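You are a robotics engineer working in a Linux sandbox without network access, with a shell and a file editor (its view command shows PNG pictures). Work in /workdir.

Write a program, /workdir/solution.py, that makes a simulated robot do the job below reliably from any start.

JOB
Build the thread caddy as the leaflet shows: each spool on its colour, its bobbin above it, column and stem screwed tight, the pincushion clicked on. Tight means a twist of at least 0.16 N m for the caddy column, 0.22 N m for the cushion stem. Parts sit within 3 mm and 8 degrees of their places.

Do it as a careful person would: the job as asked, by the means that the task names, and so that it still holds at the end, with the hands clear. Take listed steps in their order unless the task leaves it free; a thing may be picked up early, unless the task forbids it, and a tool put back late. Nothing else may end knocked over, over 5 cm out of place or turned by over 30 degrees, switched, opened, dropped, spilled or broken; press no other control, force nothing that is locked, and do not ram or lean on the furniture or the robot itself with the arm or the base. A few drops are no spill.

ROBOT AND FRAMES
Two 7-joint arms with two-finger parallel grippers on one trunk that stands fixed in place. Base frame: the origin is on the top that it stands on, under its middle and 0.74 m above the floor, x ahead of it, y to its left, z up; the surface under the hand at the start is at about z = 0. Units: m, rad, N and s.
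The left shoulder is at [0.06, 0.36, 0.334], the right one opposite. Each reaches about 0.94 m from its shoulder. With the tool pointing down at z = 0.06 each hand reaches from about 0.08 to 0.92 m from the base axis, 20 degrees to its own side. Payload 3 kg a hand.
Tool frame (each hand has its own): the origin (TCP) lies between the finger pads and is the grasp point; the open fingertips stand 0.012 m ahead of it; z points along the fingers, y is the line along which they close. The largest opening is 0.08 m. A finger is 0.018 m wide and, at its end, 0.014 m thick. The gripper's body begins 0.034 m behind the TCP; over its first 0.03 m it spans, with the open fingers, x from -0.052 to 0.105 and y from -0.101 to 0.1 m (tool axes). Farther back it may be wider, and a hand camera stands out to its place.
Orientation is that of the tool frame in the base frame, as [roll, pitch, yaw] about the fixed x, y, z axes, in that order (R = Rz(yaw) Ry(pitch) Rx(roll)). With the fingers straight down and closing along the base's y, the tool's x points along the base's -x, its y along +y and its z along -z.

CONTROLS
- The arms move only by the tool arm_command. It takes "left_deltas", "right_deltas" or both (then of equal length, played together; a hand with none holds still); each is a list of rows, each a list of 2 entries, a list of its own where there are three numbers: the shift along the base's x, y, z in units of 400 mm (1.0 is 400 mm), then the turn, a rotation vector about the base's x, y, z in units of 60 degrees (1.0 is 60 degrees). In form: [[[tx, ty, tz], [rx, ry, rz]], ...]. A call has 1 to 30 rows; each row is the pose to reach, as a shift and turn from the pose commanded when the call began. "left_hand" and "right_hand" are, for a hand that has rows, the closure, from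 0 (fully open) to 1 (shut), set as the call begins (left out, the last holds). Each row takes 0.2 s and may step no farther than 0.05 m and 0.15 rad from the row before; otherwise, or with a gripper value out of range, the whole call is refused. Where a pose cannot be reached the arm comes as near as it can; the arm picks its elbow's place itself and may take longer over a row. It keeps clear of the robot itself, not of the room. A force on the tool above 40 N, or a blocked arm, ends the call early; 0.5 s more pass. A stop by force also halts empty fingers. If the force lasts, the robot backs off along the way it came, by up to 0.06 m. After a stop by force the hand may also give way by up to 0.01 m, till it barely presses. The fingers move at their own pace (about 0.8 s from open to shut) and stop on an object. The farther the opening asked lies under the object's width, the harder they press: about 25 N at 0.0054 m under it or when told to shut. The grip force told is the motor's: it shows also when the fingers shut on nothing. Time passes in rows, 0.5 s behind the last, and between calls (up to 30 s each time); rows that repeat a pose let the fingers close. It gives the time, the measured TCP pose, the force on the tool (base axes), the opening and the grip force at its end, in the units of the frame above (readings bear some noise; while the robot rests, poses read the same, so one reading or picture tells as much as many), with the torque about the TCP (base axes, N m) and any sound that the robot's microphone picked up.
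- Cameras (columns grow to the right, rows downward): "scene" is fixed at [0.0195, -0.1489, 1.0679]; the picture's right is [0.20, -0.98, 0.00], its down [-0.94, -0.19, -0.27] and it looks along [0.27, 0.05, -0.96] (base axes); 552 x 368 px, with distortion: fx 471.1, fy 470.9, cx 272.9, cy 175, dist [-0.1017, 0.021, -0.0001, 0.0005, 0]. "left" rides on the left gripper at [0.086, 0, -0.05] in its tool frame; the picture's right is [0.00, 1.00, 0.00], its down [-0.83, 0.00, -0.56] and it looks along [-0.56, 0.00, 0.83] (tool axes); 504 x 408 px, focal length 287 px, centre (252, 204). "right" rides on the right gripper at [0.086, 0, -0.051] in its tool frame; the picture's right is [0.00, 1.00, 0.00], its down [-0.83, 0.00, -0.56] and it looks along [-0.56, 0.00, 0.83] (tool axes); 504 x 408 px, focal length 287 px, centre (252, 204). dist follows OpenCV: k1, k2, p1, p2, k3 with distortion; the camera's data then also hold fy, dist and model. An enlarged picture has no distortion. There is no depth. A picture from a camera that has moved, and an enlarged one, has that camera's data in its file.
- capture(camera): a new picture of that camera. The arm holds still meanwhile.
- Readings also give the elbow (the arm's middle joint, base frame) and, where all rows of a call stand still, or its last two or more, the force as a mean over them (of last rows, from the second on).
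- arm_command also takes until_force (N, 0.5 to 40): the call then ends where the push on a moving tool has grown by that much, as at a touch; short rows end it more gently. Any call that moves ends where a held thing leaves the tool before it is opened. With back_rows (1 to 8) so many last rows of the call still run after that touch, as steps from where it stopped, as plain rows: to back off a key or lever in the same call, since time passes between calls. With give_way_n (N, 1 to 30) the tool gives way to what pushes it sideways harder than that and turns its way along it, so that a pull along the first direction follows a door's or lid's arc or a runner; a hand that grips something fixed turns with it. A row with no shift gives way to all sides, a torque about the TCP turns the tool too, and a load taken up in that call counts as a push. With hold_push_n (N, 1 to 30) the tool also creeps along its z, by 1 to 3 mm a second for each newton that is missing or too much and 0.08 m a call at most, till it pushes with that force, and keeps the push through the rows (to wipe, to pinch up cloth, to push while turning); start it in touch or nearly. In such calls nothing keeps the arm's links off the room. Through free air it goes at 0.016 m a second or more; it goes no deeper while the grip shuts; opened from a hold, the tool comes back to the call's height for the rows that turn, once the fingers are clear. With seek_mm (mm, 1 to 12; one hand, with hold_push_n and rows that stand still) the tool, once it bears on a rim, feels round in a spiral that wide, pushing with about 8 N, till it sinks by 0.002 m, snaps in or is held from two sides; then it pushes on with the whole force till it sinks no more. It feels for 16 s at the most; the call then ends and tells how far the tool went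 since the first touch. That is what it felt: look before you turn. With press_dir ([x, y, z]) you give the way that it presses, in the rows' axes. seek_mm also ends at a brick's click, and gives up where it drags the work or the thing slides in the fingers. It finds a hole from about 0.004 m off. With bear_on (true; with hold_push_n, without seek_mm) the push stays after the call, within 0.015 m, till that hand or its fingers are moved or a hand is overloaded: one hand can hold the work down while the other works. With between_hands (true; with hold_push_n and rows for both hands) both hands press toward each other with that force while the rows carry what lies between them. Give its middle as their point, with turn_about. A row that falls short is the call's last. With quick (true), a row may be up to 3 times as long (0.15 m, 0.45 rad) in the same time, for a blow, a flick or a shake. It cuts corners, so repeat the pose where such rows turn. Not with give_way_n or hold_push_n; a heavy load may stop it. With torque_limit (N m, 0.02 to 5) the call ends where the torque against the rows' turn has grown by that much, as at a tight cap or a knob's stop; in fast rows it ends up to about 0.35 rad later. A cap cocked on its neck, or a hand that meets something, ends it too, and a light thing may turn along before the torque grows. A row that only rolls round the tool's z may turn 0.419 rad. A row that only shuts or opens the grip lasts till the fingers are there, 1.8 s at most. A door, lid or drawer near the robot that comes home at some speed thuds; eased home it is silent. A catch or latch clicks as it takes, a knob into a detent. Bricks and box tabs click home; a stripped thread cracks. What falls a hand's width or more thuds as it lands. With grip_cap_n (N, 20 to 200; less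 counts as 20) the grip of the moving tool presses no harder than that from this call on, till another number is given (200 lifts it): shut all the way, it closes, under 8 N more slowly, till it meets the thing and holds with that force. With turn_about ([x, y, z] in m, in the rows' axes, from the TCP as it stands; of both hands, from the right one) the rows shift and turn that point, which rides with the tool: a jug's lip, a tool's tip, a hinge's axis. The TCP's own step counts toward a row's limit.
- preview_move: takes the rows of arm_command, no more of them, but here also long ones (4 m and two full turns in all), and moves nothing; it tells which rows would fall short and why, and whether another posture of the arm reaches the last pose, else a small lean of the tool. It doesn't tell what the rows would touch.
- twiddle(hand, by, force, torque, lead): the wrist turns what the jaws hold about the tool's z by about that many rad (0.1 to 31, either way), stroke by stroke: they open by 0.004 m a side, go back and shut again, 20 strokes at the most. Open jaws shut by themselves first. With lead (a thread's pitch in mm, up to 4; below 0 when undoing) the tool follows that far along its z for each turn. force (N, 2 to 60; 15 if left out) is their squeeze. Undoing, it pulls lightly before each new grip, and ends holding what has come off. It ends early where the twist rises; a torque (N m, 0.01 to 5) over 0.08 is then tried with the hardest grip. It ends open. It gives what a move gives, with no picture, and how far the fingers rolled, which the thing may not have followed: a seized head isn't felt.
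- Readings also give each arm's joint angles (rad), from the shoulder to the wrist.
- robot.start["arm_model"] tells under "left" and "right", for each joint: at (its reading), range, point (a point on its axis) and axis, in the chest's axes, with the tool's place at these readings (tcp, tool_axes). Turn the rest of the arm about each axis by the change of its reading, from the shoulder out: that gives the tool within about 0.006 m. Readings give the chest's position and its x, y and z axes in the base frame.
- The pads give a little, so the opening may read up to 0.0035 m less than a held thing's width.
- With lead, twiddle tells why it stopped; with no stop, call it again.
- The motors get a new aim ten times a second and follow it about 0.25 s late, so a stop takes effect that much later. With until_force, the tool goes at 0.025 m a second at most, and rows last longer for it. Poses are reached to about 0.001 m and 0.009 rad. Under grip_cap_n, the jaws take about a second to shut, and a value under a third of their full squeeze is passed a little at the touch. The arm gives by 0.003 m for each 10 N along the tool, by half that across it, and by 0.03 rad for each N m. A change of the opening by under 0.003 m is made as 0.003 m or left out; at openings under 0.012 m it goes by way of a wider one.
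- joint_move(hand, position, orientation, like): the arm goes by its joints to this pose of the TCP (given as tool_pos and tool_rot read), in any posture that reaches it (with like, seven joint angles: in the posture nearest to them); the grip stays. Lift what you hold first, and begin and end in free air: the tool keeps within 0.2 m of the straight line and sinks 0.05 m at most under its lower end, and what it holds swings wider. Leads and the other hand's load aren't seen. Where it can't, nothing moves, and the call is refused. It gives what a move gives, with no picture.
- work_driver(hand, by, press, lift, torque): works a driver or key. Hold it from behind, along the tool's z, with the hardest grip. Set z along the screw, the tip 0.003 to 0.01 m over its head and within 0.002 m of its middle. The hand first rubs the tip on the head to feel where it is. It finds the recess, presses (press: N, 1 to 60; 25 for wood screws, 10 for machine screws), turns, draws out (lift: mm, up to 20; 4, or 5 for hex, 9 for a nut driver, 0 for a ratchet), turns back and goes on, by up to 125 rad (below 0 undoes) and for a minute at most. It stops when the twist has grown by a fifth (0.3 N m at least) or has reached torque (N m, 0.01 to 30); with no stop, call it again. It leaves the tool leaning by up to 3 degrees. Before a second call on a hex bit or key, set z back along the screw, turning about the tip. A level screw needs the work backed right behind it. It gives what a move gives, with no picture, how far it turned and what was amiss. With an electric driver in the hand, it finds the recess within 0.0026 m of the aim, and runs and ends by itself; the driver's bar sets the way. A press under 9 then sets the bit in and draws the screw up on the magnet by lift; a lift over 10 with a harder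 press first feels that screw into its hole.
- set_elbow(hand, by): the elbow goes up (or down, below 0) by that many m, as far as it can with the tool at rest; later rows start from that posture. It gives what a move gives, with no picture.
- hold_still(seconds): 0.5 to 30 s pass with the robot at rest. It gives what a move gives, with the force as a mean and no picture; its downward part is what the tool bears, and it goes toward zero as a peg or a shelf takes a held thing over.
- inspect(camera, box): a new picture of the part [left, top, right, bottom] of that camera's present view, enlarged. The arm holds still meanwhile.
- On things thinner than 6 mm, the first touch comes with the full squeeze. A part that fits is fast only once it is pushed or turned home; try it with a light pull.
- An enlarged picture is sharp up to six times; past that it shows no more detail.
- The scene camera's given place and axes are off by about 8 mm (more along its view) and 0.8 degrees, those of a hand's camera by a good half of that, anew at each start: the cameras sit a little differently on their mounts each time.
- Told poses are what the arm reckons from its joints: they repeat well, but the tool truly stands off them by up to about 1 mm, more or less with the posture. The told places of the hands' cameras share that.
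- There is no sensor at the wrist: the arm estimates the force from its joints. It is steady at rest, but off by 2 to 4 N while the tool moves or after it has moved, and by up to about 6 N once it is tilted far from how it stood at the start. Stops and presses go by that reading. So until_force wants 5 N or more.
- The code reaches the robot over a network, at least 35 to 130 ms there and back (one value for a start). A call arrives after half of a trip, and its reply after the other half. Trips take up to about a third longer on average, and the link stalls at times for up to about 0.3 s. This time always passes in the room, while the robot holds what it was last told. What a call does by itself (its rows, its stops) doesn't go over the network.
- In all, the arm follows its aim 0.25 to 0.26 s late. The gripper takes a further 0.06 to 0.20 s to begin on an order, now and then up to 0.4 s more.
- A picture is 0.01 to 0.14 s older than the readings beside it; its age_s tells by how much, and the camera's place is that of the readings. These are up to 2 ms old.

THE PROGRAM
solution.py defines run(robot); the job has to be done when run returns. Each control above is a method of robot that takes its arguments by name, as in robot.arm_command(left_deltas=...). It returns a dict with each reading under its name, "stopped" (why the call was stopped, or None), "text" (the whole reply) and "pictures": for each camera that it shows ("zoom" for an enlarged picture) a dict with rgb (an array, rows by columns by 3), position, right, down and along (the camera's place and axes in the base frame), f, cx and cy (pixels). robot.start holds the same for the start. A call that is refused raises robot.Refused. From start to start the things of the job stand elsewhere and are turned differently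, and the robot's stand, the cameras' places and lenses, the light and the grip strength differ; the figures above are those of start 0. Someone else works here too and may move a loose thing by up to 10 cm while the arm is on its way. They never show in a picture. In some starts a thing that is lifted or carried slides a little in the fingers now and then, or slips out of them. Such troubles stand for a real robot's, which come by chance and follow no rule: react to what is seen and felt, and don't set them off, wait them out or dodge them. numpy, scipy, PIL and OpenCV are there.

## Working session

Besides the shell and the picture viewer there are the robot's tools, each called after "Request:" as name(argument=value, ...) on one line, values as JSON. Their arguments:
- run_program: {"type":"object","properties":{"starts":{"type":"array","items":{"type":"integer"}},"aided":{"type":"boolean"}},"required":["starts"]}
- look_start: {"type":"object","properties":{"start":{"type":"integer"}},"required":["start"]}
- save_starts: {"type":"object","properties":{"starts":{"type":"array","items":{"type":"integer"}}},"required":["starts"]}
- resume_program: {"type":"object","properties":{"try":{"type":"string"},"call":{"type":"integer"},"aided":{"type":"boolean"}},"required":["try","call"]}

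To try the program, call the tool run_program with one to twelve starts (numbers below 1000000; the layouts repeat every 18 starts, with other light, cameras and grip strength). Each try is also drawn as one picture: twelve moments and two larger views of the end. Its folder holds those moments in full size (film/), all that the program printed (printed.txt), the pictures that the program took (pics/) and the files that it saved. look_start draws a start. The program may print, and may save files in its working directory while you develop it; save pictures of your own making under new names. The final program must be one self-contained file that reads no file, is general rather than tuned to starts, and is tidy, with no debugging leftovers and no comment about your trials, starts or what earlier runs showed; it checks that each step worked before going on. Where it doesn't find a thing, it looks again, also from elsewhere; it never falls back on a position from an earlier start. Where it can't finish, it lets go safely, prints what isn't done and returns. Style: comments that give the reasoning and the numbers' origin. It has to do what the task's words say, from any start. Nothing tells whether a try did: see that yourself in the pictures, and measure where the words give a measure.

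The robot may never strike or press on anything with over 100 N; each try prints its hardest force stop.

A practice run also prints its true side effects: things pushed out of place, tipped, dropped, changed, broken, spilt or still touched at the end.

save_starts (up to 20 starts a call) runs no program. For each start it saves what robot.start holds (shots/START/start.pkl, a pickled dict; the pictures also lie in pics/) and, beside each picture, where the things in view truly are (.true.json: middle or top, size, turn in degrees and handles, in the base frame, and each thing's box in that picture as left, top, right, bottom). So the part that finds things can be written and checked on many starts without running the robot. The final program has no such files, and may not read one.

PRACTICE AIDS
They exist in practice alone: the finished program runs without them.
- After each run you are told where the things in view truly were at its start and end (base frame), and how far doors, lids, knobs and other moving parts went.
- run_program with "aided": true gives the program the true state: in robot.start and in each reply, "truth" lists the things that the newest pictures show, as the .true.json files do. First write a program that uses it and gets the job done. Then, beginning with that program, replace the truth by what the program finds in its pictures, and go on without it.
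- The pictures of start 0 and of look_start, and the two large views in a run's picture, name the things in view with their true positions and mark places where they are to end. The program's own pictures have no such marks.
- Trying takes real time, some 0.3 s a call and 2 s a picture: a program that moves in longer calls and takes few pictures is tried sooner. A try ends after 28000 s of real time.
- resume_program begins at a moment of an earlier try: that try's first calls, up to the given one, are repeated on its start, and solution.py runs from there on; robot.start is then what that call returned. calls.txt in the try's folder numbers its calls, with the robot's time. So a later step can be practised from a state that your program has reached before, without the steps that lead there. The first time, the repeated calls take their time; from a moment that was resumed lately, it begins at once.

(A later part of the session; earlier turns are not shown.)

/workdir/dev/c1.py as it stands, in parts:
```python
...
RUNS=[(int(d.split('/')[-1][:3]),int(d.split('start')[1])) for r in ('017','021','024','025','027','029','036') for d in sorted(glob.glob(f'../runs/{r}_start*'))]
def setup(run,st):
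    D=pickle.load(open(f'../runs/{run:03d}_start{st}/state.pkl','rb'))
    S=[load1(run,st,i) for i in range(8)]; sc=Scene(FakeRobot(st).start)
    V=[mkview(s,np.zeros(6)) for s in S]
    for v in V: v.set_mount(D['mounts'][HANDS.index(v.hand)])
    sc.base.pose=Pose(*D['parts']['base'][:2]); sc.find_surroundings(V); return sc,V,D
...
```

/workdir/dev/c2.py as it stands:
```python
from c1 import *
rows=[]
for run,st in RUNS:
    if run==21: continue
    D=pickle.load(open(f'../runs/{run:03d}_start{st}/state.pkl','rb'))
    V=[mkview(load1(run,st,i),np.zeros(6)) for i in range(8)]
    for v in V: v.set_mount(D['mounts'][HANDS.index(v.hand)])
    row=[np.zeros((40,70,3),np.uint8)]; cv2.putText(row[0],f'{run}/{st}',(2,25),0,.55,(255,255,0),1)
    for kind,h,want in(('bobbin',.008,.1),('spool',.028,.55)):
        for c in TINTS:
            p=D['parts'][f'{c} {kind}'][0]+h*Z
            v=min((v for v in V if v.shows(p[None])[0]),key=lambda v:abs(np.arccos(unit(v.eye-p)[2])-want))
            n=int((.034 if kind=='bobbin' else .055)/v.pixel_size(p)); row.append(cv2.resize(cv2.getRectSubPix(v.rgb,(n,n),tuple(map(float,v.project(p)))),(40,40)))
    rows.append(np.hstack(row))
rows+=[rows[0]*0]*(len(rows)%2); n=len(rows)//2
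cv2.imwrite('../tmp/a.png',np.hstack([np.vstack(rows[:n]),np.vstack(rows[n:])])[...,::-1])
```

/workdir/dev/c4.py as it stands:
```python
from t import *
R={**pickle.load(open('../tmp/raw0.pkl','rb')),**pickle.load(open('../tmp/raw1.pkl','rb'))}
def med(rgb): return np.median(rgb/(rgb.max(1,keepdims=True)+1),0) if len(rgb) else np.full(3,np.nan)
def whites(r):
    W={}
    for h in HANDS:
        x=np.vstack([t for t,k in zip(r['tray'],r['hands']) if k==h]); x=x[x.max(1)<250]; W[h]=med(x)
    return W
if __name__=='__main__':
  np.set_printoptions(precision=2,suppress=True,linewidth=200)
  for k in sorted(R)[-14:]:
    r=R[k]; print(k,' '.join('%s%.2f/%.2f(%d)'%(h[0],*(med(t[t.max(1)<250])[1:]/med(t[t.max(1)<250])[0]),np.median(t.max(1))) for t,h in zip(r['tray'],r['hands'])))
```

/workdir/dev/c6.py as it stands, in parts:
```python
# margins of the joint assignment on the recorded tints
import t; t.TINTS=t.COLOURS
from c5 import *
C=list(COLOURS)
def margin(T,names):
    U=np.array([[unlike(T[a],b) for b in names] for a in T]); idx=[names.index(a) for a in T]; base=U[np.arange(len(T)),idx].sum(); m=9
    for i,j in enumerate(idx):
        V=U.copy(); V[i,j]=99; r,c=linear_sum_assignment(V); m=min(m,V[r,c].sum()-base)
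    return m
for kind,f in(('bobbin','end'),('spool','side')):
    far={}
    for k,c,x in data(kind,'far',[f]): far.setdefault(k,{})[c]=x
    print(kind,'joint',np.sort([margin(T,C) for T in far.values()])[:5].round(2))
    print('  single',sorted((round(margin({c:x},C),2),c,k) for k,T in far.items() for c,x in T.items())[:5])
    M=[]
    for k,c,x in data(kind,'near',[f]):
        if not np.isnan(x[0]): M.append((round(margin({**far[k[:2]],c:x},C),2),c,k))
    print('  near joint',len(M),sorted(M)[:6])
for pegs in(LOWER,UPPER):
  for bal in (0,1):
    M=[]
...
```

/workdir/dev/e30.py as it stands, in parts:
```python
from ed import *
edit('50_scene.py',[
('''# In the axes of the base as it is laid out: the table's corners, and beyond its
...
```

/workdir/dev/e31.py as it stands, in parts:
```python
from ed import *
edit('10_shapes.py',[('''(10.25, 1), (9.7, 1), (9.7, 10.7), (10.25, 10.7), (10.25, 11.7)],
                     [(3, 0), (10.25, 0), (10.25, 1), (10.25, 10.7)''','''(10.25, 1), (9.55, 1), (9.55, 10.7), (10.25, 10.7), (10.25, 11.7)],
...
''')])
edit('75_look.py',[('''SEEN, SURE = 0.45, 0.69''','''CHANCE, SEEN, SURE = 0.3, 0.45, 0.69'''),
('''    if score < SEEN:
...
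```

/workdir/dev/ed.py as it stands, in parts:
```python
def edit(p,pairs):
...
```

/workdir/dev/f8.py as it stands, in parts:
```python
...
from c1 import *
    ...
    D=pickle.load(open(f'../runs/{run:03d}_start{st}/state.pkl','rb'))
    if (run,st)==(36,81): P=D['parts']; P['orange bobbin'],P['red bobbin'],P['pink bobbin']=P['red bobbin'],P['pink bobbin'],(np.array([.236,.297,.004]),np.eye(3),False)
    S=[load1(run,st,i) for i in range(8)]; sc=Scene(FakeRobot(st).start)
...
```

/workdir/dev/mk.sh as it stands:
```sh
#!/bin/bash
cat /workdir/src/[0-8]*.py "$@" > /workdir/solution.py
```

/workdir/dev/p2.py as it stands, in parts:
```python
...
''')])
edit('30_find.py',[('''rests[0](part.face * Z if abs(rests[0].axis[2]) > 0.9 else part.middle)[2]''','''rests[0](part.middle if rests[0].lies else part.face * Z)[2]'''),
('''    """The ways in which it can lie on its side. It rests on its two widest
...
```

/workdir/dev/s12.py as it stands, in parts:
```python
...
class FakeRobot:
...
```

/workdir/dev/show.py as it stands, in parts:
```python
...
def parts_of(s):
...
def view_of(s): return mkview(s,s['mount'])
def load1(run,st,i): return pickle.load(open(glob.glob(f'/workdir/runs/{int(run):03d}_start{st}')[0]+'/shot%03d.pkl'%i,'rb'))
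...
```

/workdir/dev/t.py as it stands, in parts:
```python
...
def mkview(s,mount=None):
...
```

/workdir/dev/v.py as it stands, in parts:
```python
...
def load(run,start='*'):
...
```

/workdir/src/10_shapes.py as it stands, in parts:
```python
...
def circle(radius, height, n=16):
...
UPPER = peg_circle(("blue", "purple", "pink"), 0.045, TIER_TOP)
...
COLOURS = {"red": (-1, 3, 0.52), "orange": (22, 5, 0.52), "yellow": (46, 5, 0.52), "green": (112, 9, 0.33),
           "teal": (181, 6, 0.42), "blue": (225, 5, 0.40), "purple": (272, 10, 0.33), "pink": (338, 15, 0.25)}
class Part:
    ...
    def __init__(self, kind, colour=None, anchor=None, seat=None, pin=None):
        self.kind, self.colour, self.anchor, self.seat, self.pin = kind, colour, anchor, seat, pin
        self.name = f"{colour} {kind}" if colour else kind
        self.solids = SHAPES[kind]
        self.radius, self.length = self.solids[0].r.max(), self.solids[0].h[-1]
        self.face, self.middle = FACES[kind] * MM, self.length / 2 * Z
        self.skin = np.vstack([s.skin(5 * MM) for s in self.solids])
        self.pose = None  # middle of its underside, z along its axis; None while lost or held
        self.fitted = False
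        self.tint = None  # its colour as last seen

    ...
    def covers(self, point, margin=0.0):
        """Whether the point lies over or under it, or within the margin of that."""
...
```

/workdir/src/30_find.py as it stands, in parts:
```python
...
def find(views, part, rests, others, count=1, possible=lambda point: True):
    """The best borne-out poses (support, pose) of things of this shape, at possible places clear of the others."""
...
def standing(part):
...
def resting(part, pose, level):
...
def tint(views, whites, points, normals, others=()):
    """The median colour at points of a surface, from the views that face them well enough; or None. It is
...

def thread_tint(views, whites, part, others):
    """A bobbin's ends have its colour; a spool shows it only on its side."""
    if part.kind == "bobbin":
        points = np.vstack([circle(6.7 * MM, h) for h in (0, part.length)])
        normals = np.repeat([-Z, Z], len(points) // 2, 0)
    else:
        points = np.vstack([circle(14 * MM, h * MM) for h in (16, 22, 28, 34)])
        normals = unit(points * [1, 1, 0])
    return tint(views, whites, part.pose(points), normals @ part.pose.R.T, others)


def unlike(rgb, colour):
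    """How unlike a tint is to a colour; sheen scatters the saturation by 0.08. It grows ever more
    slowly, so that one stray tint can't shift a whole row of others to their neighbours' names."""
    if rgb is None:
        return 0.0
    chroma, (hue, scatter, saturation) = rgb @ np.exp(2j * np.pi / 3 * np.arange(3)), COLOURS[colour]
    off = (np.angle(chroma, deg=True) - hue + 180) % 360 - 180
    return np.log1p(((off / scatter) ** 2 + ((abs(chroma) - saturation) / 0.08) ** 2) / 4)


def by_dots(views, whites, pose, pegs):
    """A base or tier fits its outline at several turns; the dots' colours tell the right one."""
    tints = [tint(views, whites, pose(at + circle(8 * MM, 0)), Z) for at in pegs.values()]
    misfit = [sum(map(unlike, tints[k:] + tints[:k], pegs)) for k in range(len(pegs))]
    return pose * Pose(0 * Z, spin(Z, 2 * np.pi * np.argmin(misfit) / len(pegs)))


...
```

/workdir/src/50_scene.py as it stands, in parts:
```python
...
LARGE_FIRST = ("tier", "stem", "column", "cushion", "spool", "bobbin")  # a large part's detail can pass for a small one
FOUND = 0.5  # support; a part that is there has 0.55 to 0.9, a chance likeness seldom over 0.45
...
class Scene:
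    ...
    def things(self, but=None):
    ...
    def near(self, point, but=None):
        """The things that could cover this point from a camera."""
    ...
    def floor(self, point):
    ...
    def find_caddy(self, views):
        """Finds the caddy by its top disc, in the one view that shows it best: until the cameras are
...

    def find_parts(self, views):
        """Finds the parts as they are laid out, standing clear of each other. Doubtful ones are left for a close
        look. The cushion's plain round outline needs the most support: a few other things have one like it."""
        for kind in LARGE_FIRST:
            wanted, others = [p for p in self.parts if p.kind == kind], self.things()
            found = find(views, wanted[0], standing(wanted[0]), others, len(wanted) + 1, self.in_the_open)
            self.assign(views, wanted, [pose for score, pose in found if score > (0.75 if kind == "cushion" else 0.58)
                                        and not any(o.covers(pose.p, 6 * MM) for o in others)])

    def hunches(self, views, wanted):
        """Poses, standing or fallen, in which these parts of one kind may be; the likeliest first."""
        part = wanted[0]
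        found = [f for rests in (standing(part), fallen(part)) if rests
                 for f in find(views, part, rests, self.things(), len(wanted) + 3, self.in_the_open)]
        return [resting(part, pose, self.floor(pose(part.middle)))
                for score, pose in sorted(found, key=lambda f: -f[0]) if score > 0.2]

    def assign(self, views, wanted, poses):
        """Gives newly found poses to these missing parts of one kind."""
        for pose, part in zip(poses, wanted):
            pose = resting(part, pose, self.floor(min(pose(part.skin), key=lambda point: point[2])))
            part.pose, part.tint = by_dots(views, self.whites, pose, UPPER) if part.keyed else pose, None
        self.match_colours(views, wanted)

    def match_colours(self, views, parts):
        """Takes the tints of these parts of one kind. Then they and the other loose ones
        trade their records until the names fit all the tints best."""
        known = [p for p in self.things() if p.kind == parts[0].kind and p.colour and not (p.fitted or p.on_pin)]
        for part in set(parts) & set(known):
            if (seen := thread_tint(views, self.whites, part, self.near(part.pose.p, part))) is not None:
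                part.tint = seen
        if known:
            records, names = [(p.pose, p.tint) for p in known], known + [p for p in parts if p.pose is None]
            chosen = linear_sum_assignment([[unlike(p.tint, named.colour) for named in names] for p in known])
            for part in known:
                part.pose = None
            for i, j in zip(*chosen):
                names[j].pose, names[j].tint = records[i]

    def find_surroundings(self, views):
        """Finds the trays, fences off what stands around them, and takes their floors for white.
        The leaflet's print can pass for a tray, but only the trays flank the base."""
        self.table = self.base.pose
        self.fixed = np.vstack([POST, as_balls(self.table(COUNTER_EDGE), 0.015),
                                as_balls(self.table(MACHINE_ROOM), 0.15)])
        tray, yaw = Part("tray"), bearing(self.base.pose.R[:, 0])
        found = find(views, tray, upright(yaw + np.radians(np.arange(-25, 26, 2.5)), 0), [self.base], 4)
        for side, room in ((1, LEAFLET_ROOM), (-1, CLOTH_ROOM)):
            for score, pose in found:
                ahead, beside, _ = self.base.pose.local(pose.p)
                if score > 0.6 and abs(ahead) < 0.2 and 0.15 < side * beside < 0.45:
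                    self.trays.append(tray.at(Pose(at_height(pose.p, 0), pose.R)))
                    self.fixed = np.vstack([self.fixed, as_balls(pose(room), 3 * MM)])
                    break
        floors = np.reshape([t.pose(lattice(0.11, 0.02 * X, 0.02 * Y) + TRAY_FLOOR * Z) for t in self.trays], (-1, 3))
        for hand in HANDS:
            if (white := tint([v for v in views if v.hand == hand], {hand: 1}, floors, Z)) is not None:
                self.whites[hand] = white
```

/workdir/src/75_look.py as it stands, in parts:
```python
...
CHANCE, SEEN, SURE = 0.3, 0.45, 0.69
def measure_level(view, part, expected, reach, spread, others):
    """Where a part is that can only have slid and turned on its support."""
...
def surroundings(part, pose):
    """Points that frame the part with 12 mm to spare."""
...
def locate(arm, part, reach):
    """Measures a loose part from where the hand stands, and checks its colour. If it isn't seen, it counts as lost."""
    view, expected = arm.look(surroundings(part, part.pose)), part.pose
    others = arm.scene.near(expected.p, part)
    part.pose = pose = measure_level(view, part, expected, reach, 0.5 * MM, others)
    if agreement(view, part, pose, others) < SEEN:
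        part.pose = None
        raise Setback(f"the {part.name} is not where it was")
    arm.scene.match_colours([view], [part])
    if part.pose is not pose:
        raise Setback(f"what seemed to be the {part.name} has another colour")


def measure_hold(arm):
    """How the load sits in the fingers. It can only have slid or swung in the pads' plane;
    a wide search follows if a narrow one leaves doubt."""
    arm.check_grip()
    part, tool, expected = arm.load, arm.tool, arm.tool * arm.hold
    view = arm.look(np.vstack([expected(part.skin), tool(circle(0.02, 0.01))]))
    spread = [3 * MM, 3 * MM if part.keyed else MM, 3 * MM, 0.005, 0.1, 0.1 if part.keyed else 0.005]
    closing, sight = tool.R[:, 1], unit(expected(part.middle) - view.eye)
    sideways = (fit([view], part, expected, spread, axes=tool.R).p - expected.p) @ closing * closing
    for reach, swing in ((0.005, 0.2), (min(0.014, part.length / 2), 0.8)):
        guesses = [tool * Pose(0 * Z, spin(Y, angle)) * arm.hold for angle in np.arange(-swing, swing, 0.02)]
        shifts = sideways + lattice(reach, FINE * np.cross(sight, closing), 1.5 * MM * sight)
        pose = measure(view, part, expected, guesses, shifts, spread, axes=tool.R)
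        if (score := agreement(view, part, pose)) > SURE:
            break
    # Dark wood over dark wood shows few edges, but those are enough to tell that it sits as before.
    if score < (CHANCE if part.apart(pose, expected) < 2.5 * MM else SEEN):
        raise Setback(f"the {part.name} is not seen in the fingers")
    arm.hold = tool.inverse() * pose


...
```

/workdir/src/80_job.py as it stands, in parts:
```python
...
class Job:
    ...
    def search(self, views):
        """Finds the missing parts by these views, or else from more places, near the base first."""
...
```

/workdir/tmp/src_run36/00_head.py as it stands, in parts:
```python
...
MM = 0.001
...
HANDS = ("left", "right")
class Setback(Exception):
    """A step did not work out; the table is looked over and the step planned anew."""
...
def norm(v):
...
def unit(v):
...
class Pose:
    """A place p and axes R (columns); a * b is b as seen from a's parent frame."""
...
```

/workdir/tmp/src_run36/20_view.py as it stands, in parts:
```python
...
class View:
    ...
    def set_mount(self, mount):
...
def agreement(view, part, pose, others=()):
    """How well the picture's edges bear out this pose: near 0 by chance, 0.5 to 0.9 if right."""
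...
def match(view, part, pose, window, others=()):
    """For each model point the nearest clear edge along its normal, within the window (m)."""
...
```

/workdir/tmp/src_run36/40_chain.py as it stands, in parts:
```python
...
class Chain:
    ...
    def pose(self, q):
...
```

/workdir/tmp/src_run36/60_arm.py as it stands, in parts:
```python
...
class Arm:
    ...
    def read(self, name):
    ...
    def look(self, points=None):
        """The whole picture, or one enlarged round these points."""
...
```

```bash
cd /workdir/dev; python3 - <<'E'
from ed import edit
edit('50_scene.py',[
(('    def find_parts','    def hunches'),'''    def find_parts(self, views):
        """Finds the parts as they are laid out, standing clear of each other. Doubtful ones get a close look later."""
        for kind in LARGE_FIRST:
            wanted, others = [p for p in self.parts if p.kind == kind], self.things()
            found = find(views, wanted[0], standing(wanted[0]), others, len(wanted) + 1, self.in_the_open)
            # Plain round outlines need more support: a few other things have one like them.
            least = {"cushion": 0.75, "bobbin": 0.58}.get(kind, FOUND)
            self.assign(views, wanted, [pose for score, pose in found
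                                        if score > least and not any(o.covers(pose.p, 6 * MM) for o in others)])

''')])
E
for r in 27 29; do OMP_NUM_THREADS=1 python3 y4.py $r; done; a=$(grep -n "====  tier" ../runs/036_start89/log.txt | cut -d: -f1); b=$(grep -n "====  pink spool" ../runs/036_start89/log.txt | cut -d: -f1); sed -n ${a},${b}p ../runs/036_start89/log.txt | grep "HOLD\|ANCHOR\|SEAT\|twidd\|hold_push\|DEST" | cut -c1-190
```

```text
36 base 4.9..4.9 tier before stem +1.2 after +1.1 rolled [19.0, 5.6, 0.0, 17.8, 7.2, 0.0]
38 base 3.3..3.5 tier before stem -0.3 after -1.2 rolled [15.7, 8.8, 0.0, 19.2, 5.4, 0.0]
40 base 6.5..6.5 tier before stem +0.5 after +1.9 rolled [18.7, 5.4, 0.0, 17.8, 7.5, 0.0]
42 base -0.6..-0.7 tier before stem +0.3 after -2.6 rolled [20.8, 4.1, 0.0, 17.1, 8.0, 0.0]
43 base 5.9..5.8 tier before stem +0.0 after -0.0 rolled [20.1, 4.6, 0.3, 17.3, 8.2, 0.0]
45 base 4.1..4.0 tier before stem +1.1 after +0.2 rolled [18.3, 6.5, 0.0, 15.7, 9.5, 0.0]
46 base -2.6..-2.7 tier before stem +0.0 after +1.5 rolled [20.9, 4.1, 0.0, 17.6, 7.7, 0.0]
53 base 6.9..7.0 tier before stem +0.0 after -0.8 rolled [20.2, 4.3, 0.0, 16.6, 8.6, 0.0]
55 base -4.5..-4.3 tier before stem -1.0 after +1.2 rolled [15.7, 8.8, 0.0, 16.9, 8.4, 0.0]
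57 base -7.0..-6.9 tier before stem -0.7 after -0.7 rolled [15.9, 8.6, 0.0, 19.5, 5.4, 0.0]
58 base 6.3..6.4 tier before stem +1.2 after -0.2 rolled [18.7, 5.4, 0.0, 18.9, 6.4, 0.0]
59 base -2.3..-2.2 tier before stem -0.6 after +1.2 rolled [15.9, 8.6, 0.3, 19.2, 5.4, 0.0]
62 base -6.3..-5.8 tier before stem +0.8 after -0.2 rolled [16.4, 8.4, 0.0, 20.6, 4.5, 0.0]
63 base 5.5..5.4 tier before stem +0.7 after +1.8 rolled [15.7, 8.8, 0.3, 17.8, 7.2, 0.0]
65 base 1.7..1.8 tier before stem +0.2 after +0.2 rolled [18.2, 6.8, 0.0, 17.6, 7.7, 0.0]
66 base -5.7..-5.6 tier before stem -0.3 after -1.2 rolled [16.4, 8.6, 0.0, 17.6, 7.5, 0.2]
67 base -0.2..-0.1 tier before stem -0.1 after +0.1 rolled [17.3, 7.5, 0.0, 19.0, 5.3, 0.0]
68 base -3.9..-3.9 tier before stem -0.1 after -0.3 rolled [16.6, 8.1, 0.0, 20.9, 4.1, 0.0]
69 base -6.8..-7.0 tier before stem +0.0 after +0.0 rolled [20.4, 4.1, 0.0, 17.3, 7.7, 0.0]
70 base -2.6..-1.6 tier before stem -0.7 after -1.9 rolled [20.2, 4.5, 0.0, 19.5, 5.3, 0.0]
  HOLD 0.90 [5.55 44.78 71.41 | sw 0.1 side 0.1]
  DEST None l 0.20 hd  -91 p -0.00 d0
  HOLD 0.88 [5.69 44.32 71.29 | sw -0.0 side 0.2]
  HOLD 0.87 [5.76 44.60 70.91 | sw 0.1 side 0.2]
  ANCHOR 0.81 [311.6 14.5 21.9 | ax 0.0 0.0 | yaw 6.6]
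  SEAT 0.68 [-0.14 -0.17 -0.13] [311.6 14.5 109.9 | ax 0.0 0.0 | yaw 6.3]
  HOLD 0.76 [-0.17 -0.37 77.59 | sw 0.3 side 0.5]
  DEST None l 0.20 hd -176 p -0.00 d0
  HOLD 0.66 [0.04 -0.64 77.38 | sw 0.2 side 0.6]
  HOLD 0.66 [-0.03 -0.71 77.62 | sw 0.3 side 0.5]
  ANCHOR 0.89 [311.5 14.6 110.2 | ax 0.0 0.0 | yaw 9.5]
  c465 t741 l arm_c {'hold_push_n': 6} -> [311.1  14.7 218.5] gap 46.6 F[0.2 1.2 5.7] g34  
  c466 t807 l twidd {'by': 30, 'force': 20, 'torque': 0.28, 'lead': 1.25} -> [311.2  15.1 215.6] gap 70.6 F[0.9 0.3 0.3] g0  
  c467 t858 l twidd {'by': 30, 'force': 20, 'torque': 0.28, 'lead': 1.25} -> [310.9  14.4 212.7] gap 70.7 F[1.2 0.  0.2] g0  the twist at the wrist rose to the torque asked for
  c468 t872 l twidd {'by': 1, 'force': 20, 'torque': 0.32, 'lead': 1.25} -> [311.1  14.7 212.5] gap 70.9 F[ 1.9 -0.4  0.6] g0  the twist at the wrist rose to the torque asked for
```

```bash
cd /workdir/dev; cat > f9.py <<'E'
# survey replay with harsher cameras
from c1 import *
for run,st in [k for k in RUNS if k[0]>21][int(sys.argv[1])::2]:
    rng=np.random.default_rng(run*100+st); D=pickle.load(open(f'../runs/{run:03d}_start{st}/state.pkl','rb'))
    if (run,st)==(36,81): P=D['parts']; P['orange bobbin'],P['red bobbin'],P['pink bobbin']=P['red bobbin'],P['pink bobbin'],(np.array([.236,.297,.004]),np.eye(3),False)
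    S=[load1(run,st,i) for i in range(8)]; sc=Scene(FakeRobot(st).start); g=rng.choice([.7,1.1,1.15]); cast={h:g*rng.uniform(.95,1.05,3) for h in HANDS}
    for s in S: s['rgb']=np.clip(cv2.GaussianBlur(s['rgb']*cast[s['cam']],(0,0),.6)+rng.normal(0,2,s['rgb'].shape),0,255).astype(np.uint8)
    V=[mkview(s,np.zeros(6)) for s in S]; sc.find_caddy(V); e0=norm(sc.base.pose.R-D['parts']['base'][1]).max()
    for v in V: v.set_mount(D['mounts'][HANDS.index(v.hand)])
    sc.base.pose=Pose(*D['parts']['base'][:2]); sc.find_surroundings(V); sc.find_parts(V)
    bad=[p.name for p in sc.things() if norm(p.pose.p-D['parts'][p.name][0])>.004]
    print(st,g,'YAW'*int(e0>.05),'TRAYS'*(len(sc.trays)<2),*[p.name for p in sc.parts if p.pose is None],('WRONG',bad) if bad else '',end='| ',flush=True)
E
(OMP_NUM_THREADS=1 timeout 575 python3 f9.py 0 >../tmp/c0.txt & OMP_NUM_THREADS=1 timeout 575 python3 f9.py 1 >../tmp/c1.txt; wait); cat ../tmp/c[01].txt
```

```text
12 1.15   orange bobbin ('WRONG', ['pink bobbin'])| 15 0.7   | 15 0.7   | 20 1.15   | 27 1.1   | 36 1.15   | 40 1.15   pink bobbin | 43 1.1   | 46 1.15   | 55 0.7   | 58 1.15   pink bobbin | 62 1.1   | 65 1.1   | 67 0.7   | 69 1.15   ('WRONG', ['yellow bobbin', 'orange bobbin'])| 72 1.15   | 74 0.7   | 78 1.1   | 80 1.1   pink bobbin | 82 1.15   | 88 1.1   | 13 1.1   pink bobbin | 9 0.7   | 18 1.15   | 22 1.1   | 31 1.15   | 38 1.15   | 42 1.1   | 45 1.1   pink bobbin | 53 0.7   | 57 1.15   | 59 0.7   | 63 1.1   | 66 1.1   | 68 1.15   ('WRONG', ['yellow bobbin', 'orange bobbin'])| 70 1.1   | 73 1.15   | 76 1.1   | 79 1.1   | 81 1.1   pink bobbin | 83 0.7   | 89 0.7   | 
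```

```bash
cd /workdir/dev; python3 - <<'E'
from ed import edit
edit('30_find.py',[
(('def thread_tint','def by_dots'),'''def thread_tint(views, whites, part, others):
    """A spool shows its colour only on its side; a bobbin's ends have it too."""
    heights = (0.5,) if part.kind == "bobbin" else (0.32, 0.44, 0.56, 0.68)
    points = np.vstack([circle(part.radius - 0.6 * MM, h * part.length) for h in heights])
    normals = unit(points * [1, 1, 0])
    if part.kind == "bobbin":
        points = np.vstack([points, *(circle(6.7 * MM, h, 16) for h in (0, part.length))])
        normals = np.vstack([normals, np.repeat([-Z, Z], 16, 0)])
    return tint(views, whites, part.pose(points), normals @ part.pose.R.T, others)


def unlike(rgb, colour):
    """How unlike a tint is to a colour, in squared scatters; sheen scatters the saturation by 0.08.
    It is capped at 7 scatters, so that one stray tint can't shift others to their neighbours' names."""
    if rgb is None:
        return 0.0
    chroma, (hue, scatter, saturation) = rgb @ np.exp(2j * np.pi / 3 * np.arange(3)), COLOURS[colour]
    off = (np.angle(chroma, deg=True) - hue + 180) % 360 - 180
    return min(np.hypot(off / scatter, (abs(chroma) - saturation) / 0.08), 7) ** 2


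''')])
E
sed -i 's/m=9$/m=99/; s/V\[i,j\]=99/V[i,j]=999/' c6.py; python3 c6.py | sed 's/np.float64//g' | cut -c1-220
(OMP_NUM_THREADS=1 timeout 560 python3 f9.py 0 >../tmp/c0.txt & OMP_NUM_THREADS=1 timeout 560 python3 f9.py 1 >../tmp/c1.txt; wait); cat ../tmp/c[01].txt | tr '|' '\n' | grep "[a-zA-Z]"; cat ../tmp/c[01].txt | tr '|' '\n' | wc -l
```

```text
bobbin joint [21.48 27.9  32.01 37.86 41.33]
  single [((-2.18), 'pink', (24, 12)), ((0.62), 'orange', (29, 69)), ((0.94), 'orange', (24, 12)), ((3.81), 'orange', (24, 15)), ((4.57), 'red', (36, 73))]
  near joint 685 [((16.99), 'pink', (29, 55, 161)), ((17.13), 'pink', (29, 55, 160)), ((21.48), 'blue', (24, 12, 144)), ((21.48), 'blue', (24, 12, 145)), ((21.48), 'green', (24, 12, 67)), ((21.48), 'green', (24, 12, 68))
spool joint [15.42 16.84 17.91 19.57 19.86]
  single [((3.46), 'red', (27, 38)), ((5.59), 'red', (36, 73)), ((5.77), 'red', (36, 83)), ((6.01), 'red', (24, 12)), ((6.35), 'red', (29, 55))]
  near joint 676 [((2.24), 'pink', (29, 57, 110)), ((4.42), 'pink', (36, 83, 119)), ((4.63), 'pink', (29, 57, 109)), ((4.65), 'pink', (36, 83, 120)), ((6.07), 'pink', (29, 58, 164)), ((6.26), 'pink', (29, 65, 141))]
dots 5 0 [171.7 171.8 172.9 173.5]
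dots 5 1 [181.  181.4 181.6 182.1]
dots 3 0 [71.2 71.8 73.3 74.5]
dots 3 1 [94.9 96.4 96.9 96.9]
12 1.15   pink bobbin 
 40 1.15   pink bobbin 
 58 1.15   pink bobbin 
 80 1.1   pink bobbin 
 13 1.1   pink bobbin 
 45 1.1   pink bobbin 
 81 1.1   pink bobbin 
42
```

```bash
cd /workdir/dev; python3 - <<'E'
from ed import edit
edit('50_scene.py',[
(('    def assign','    def find_surroundings'),'''    def assign(self, views, wanted, poses):
        """Gives newly found poses to these missing parts of one kind."""
        for pose, part in zip(poses, wanted):
            pose = resting(part, pose, self.floor(min(pose(part.skin), key=lambda point: point[2])))
            part.pose = by_dots(views, self.whites, pose, UPPER) if part.keyed else pose
        if poses and wanted[0].colour:
            self.match_colours(views, wanted)

    def match_colours(self, views, wanted):
        """Takes the tints of the wanted parts that were found. Colours are told best side by side,
        so all loose ones of that kind then trade their records until the names fit the tints."""
        found = [p for p in wanted if p.pose]
        for part in found:
            part.tint = thread_tint(views, self.whites, part, self.near(part.pose.p, part))
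        earlier = [p for p in self.things() if p.kind == found[0].kind and not (p.fitted or p.on_pin or p in found)]
        records, parts = [(p.pose, p.tint) for p in found + earlier], wanted + earlier
        for part in parts:
            part.pose = None
        for i, j in zip(*linear_sum_assignment([[unlike(seen, p.colour) for p in parts] for _, seen in records])):
            parts[j].pose, parts[j].tint = records[i]

''')])
edit('75_look.py',[
(('    """Measures a loose part from where','def measure_hold'),'''    """Measures a loose part from where the hand stands. Unless its shape and colour are seen, it counts as lost."""
    view, expected = arm.look(surroundings(part, part.pose)), part.pose
    others = arm.scene.near(expected.p, part)
    part.pose = measure_level(view, part, expected, reach, 0.5 * MM, others)
    foreign = part.colour and unlike(thread_tint([view], arm.scene.whites, part, others), part.colour) > 5 ** 2
    if foreign or agreement(view, part, part.pose, others) < SEEN:
        part.pose = None
        raise Setback(f"the {part.name} is not where it was")


''')])
edit('10_shapes.py',[("# its colour as last seen","# its colour as seen when it was found")])
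E
cat > c7.py <<'E'
# own-colour misfit in every recorded close look (also lying parts)
from c1 import *
from show import parts_of,view_of
import re
import t; t.TINTS=t.COLOURS
from c4 import R,whites
out=[]
for d in [d for r in ('017','022','023','024','027','029','031','033','035','036') for d in sorted(glob.glob(f'../runs/{r}_start*'))][int(sys.argv[1])::2]:
    run,st=int(d.split('/')[-1][:3]),int(d.split('start')[1]); W=whites(next(r for k,r in R.items() if k[1]==st)); L=open(d+'/log.txt').read().split('\n')
    for i,l in enumerate(L):
        if (m:=re.match(r'  LOCATE \S+ (\w+ (spool|bobbin))',l)):
            n=int(re.search(r'shot (\d+)',L[i-1]).group(1)); s=load1(run,st,n); v=view_of(s); qs=parts_of(s)
            part=next(p for p in qs if p.name==m.group(1)); others=[p for p in qs if p is not part and norm(p.pose.p-part.pose.p)<.15]
            part.pose=Pose(np.array(re.search(r'\[(.*?)\|',l).group(1).split(),float)*MM,part.pose.R)
            out.append((round(float(np.sqrt(unlike(thread_tint([v],W,part,others),part.colour))),1),run,st,n,part.name,bool(part.pose.lies)))
print(len(out),sorted(out)[::-1][:9]); print('lying',sorted(o for o in out if o[-1])[::-1][:3])
E
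(OMP_NUM_THREADS=1 timeout 560 python3 c7.py 0 & OMP_NUM_THREADS=1 timeout 560 python3 c7.py 1; wait)
```

```text
717 [(4.4, 23, 22, 47, 'red spool', False), (3.7, 36, 82, 24, 'teal spool', False), (3.7, 27, 38, 141, 'purple bobbin', False), (3.5, 29, 59, 131, 'purple spool', False), (3.5, 23, 22, 48, 'red spool', False), (3.4, 23, 22, 4, 'red spool', False), (3.3, 29, 59, 22, 'teal spool', False), (3.2, 27, 42, 37, 'teal spool', False), (3.1, 27, 38, 22, 'teal spool', False)]
lying [(2.1, 23, 22, 16, 'red spool', True), (2.0, 23, 22, 39, 'red spool', True), (1.2, 33, 59, 20, 'blue spool', True)]
768 [(7.0, 36, 81, 114, 'red bobbin', False), (7.0, 36, 81, 113, 'red bobbin', False), (7.0, 36, 81, 102, 'orange bobbin', False), (7.0, 36, 81, 101, 'orange bobbin', False), (5.1, 36, 81, 155, 'pink bobbin', False), (5.1, 36, 81, 154, 'pink bobbin', False), (4.6, 36, 83, 133, 'blue spool', False), (4.6, 17, 22, 28, 'teal spool', False), (4.3, 29, 55, 23, 'teal spool', False)]
lying [(1.4, 36, 76, 79, 'teal bobbin', True), (1.3, 36, 76, 78, 'teal bobbin', True), (1.3, 35, 59, 22, 'blue spool', True)]
```

```bash
cd /workdir/dev; ./mk.sh trace.py; awk 'length>120{print FILENAME": "FNR}' ../src/*.py; python3 -c "import ast;ast.parse(open('../solution.py').read())"; rm -rf ../tmp/src_run37; cp -r ../src ../tmp/src_run37; df -h /workdir | tail -1
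```

```text
/dev/vda        252G   12G   71G  14% /
```

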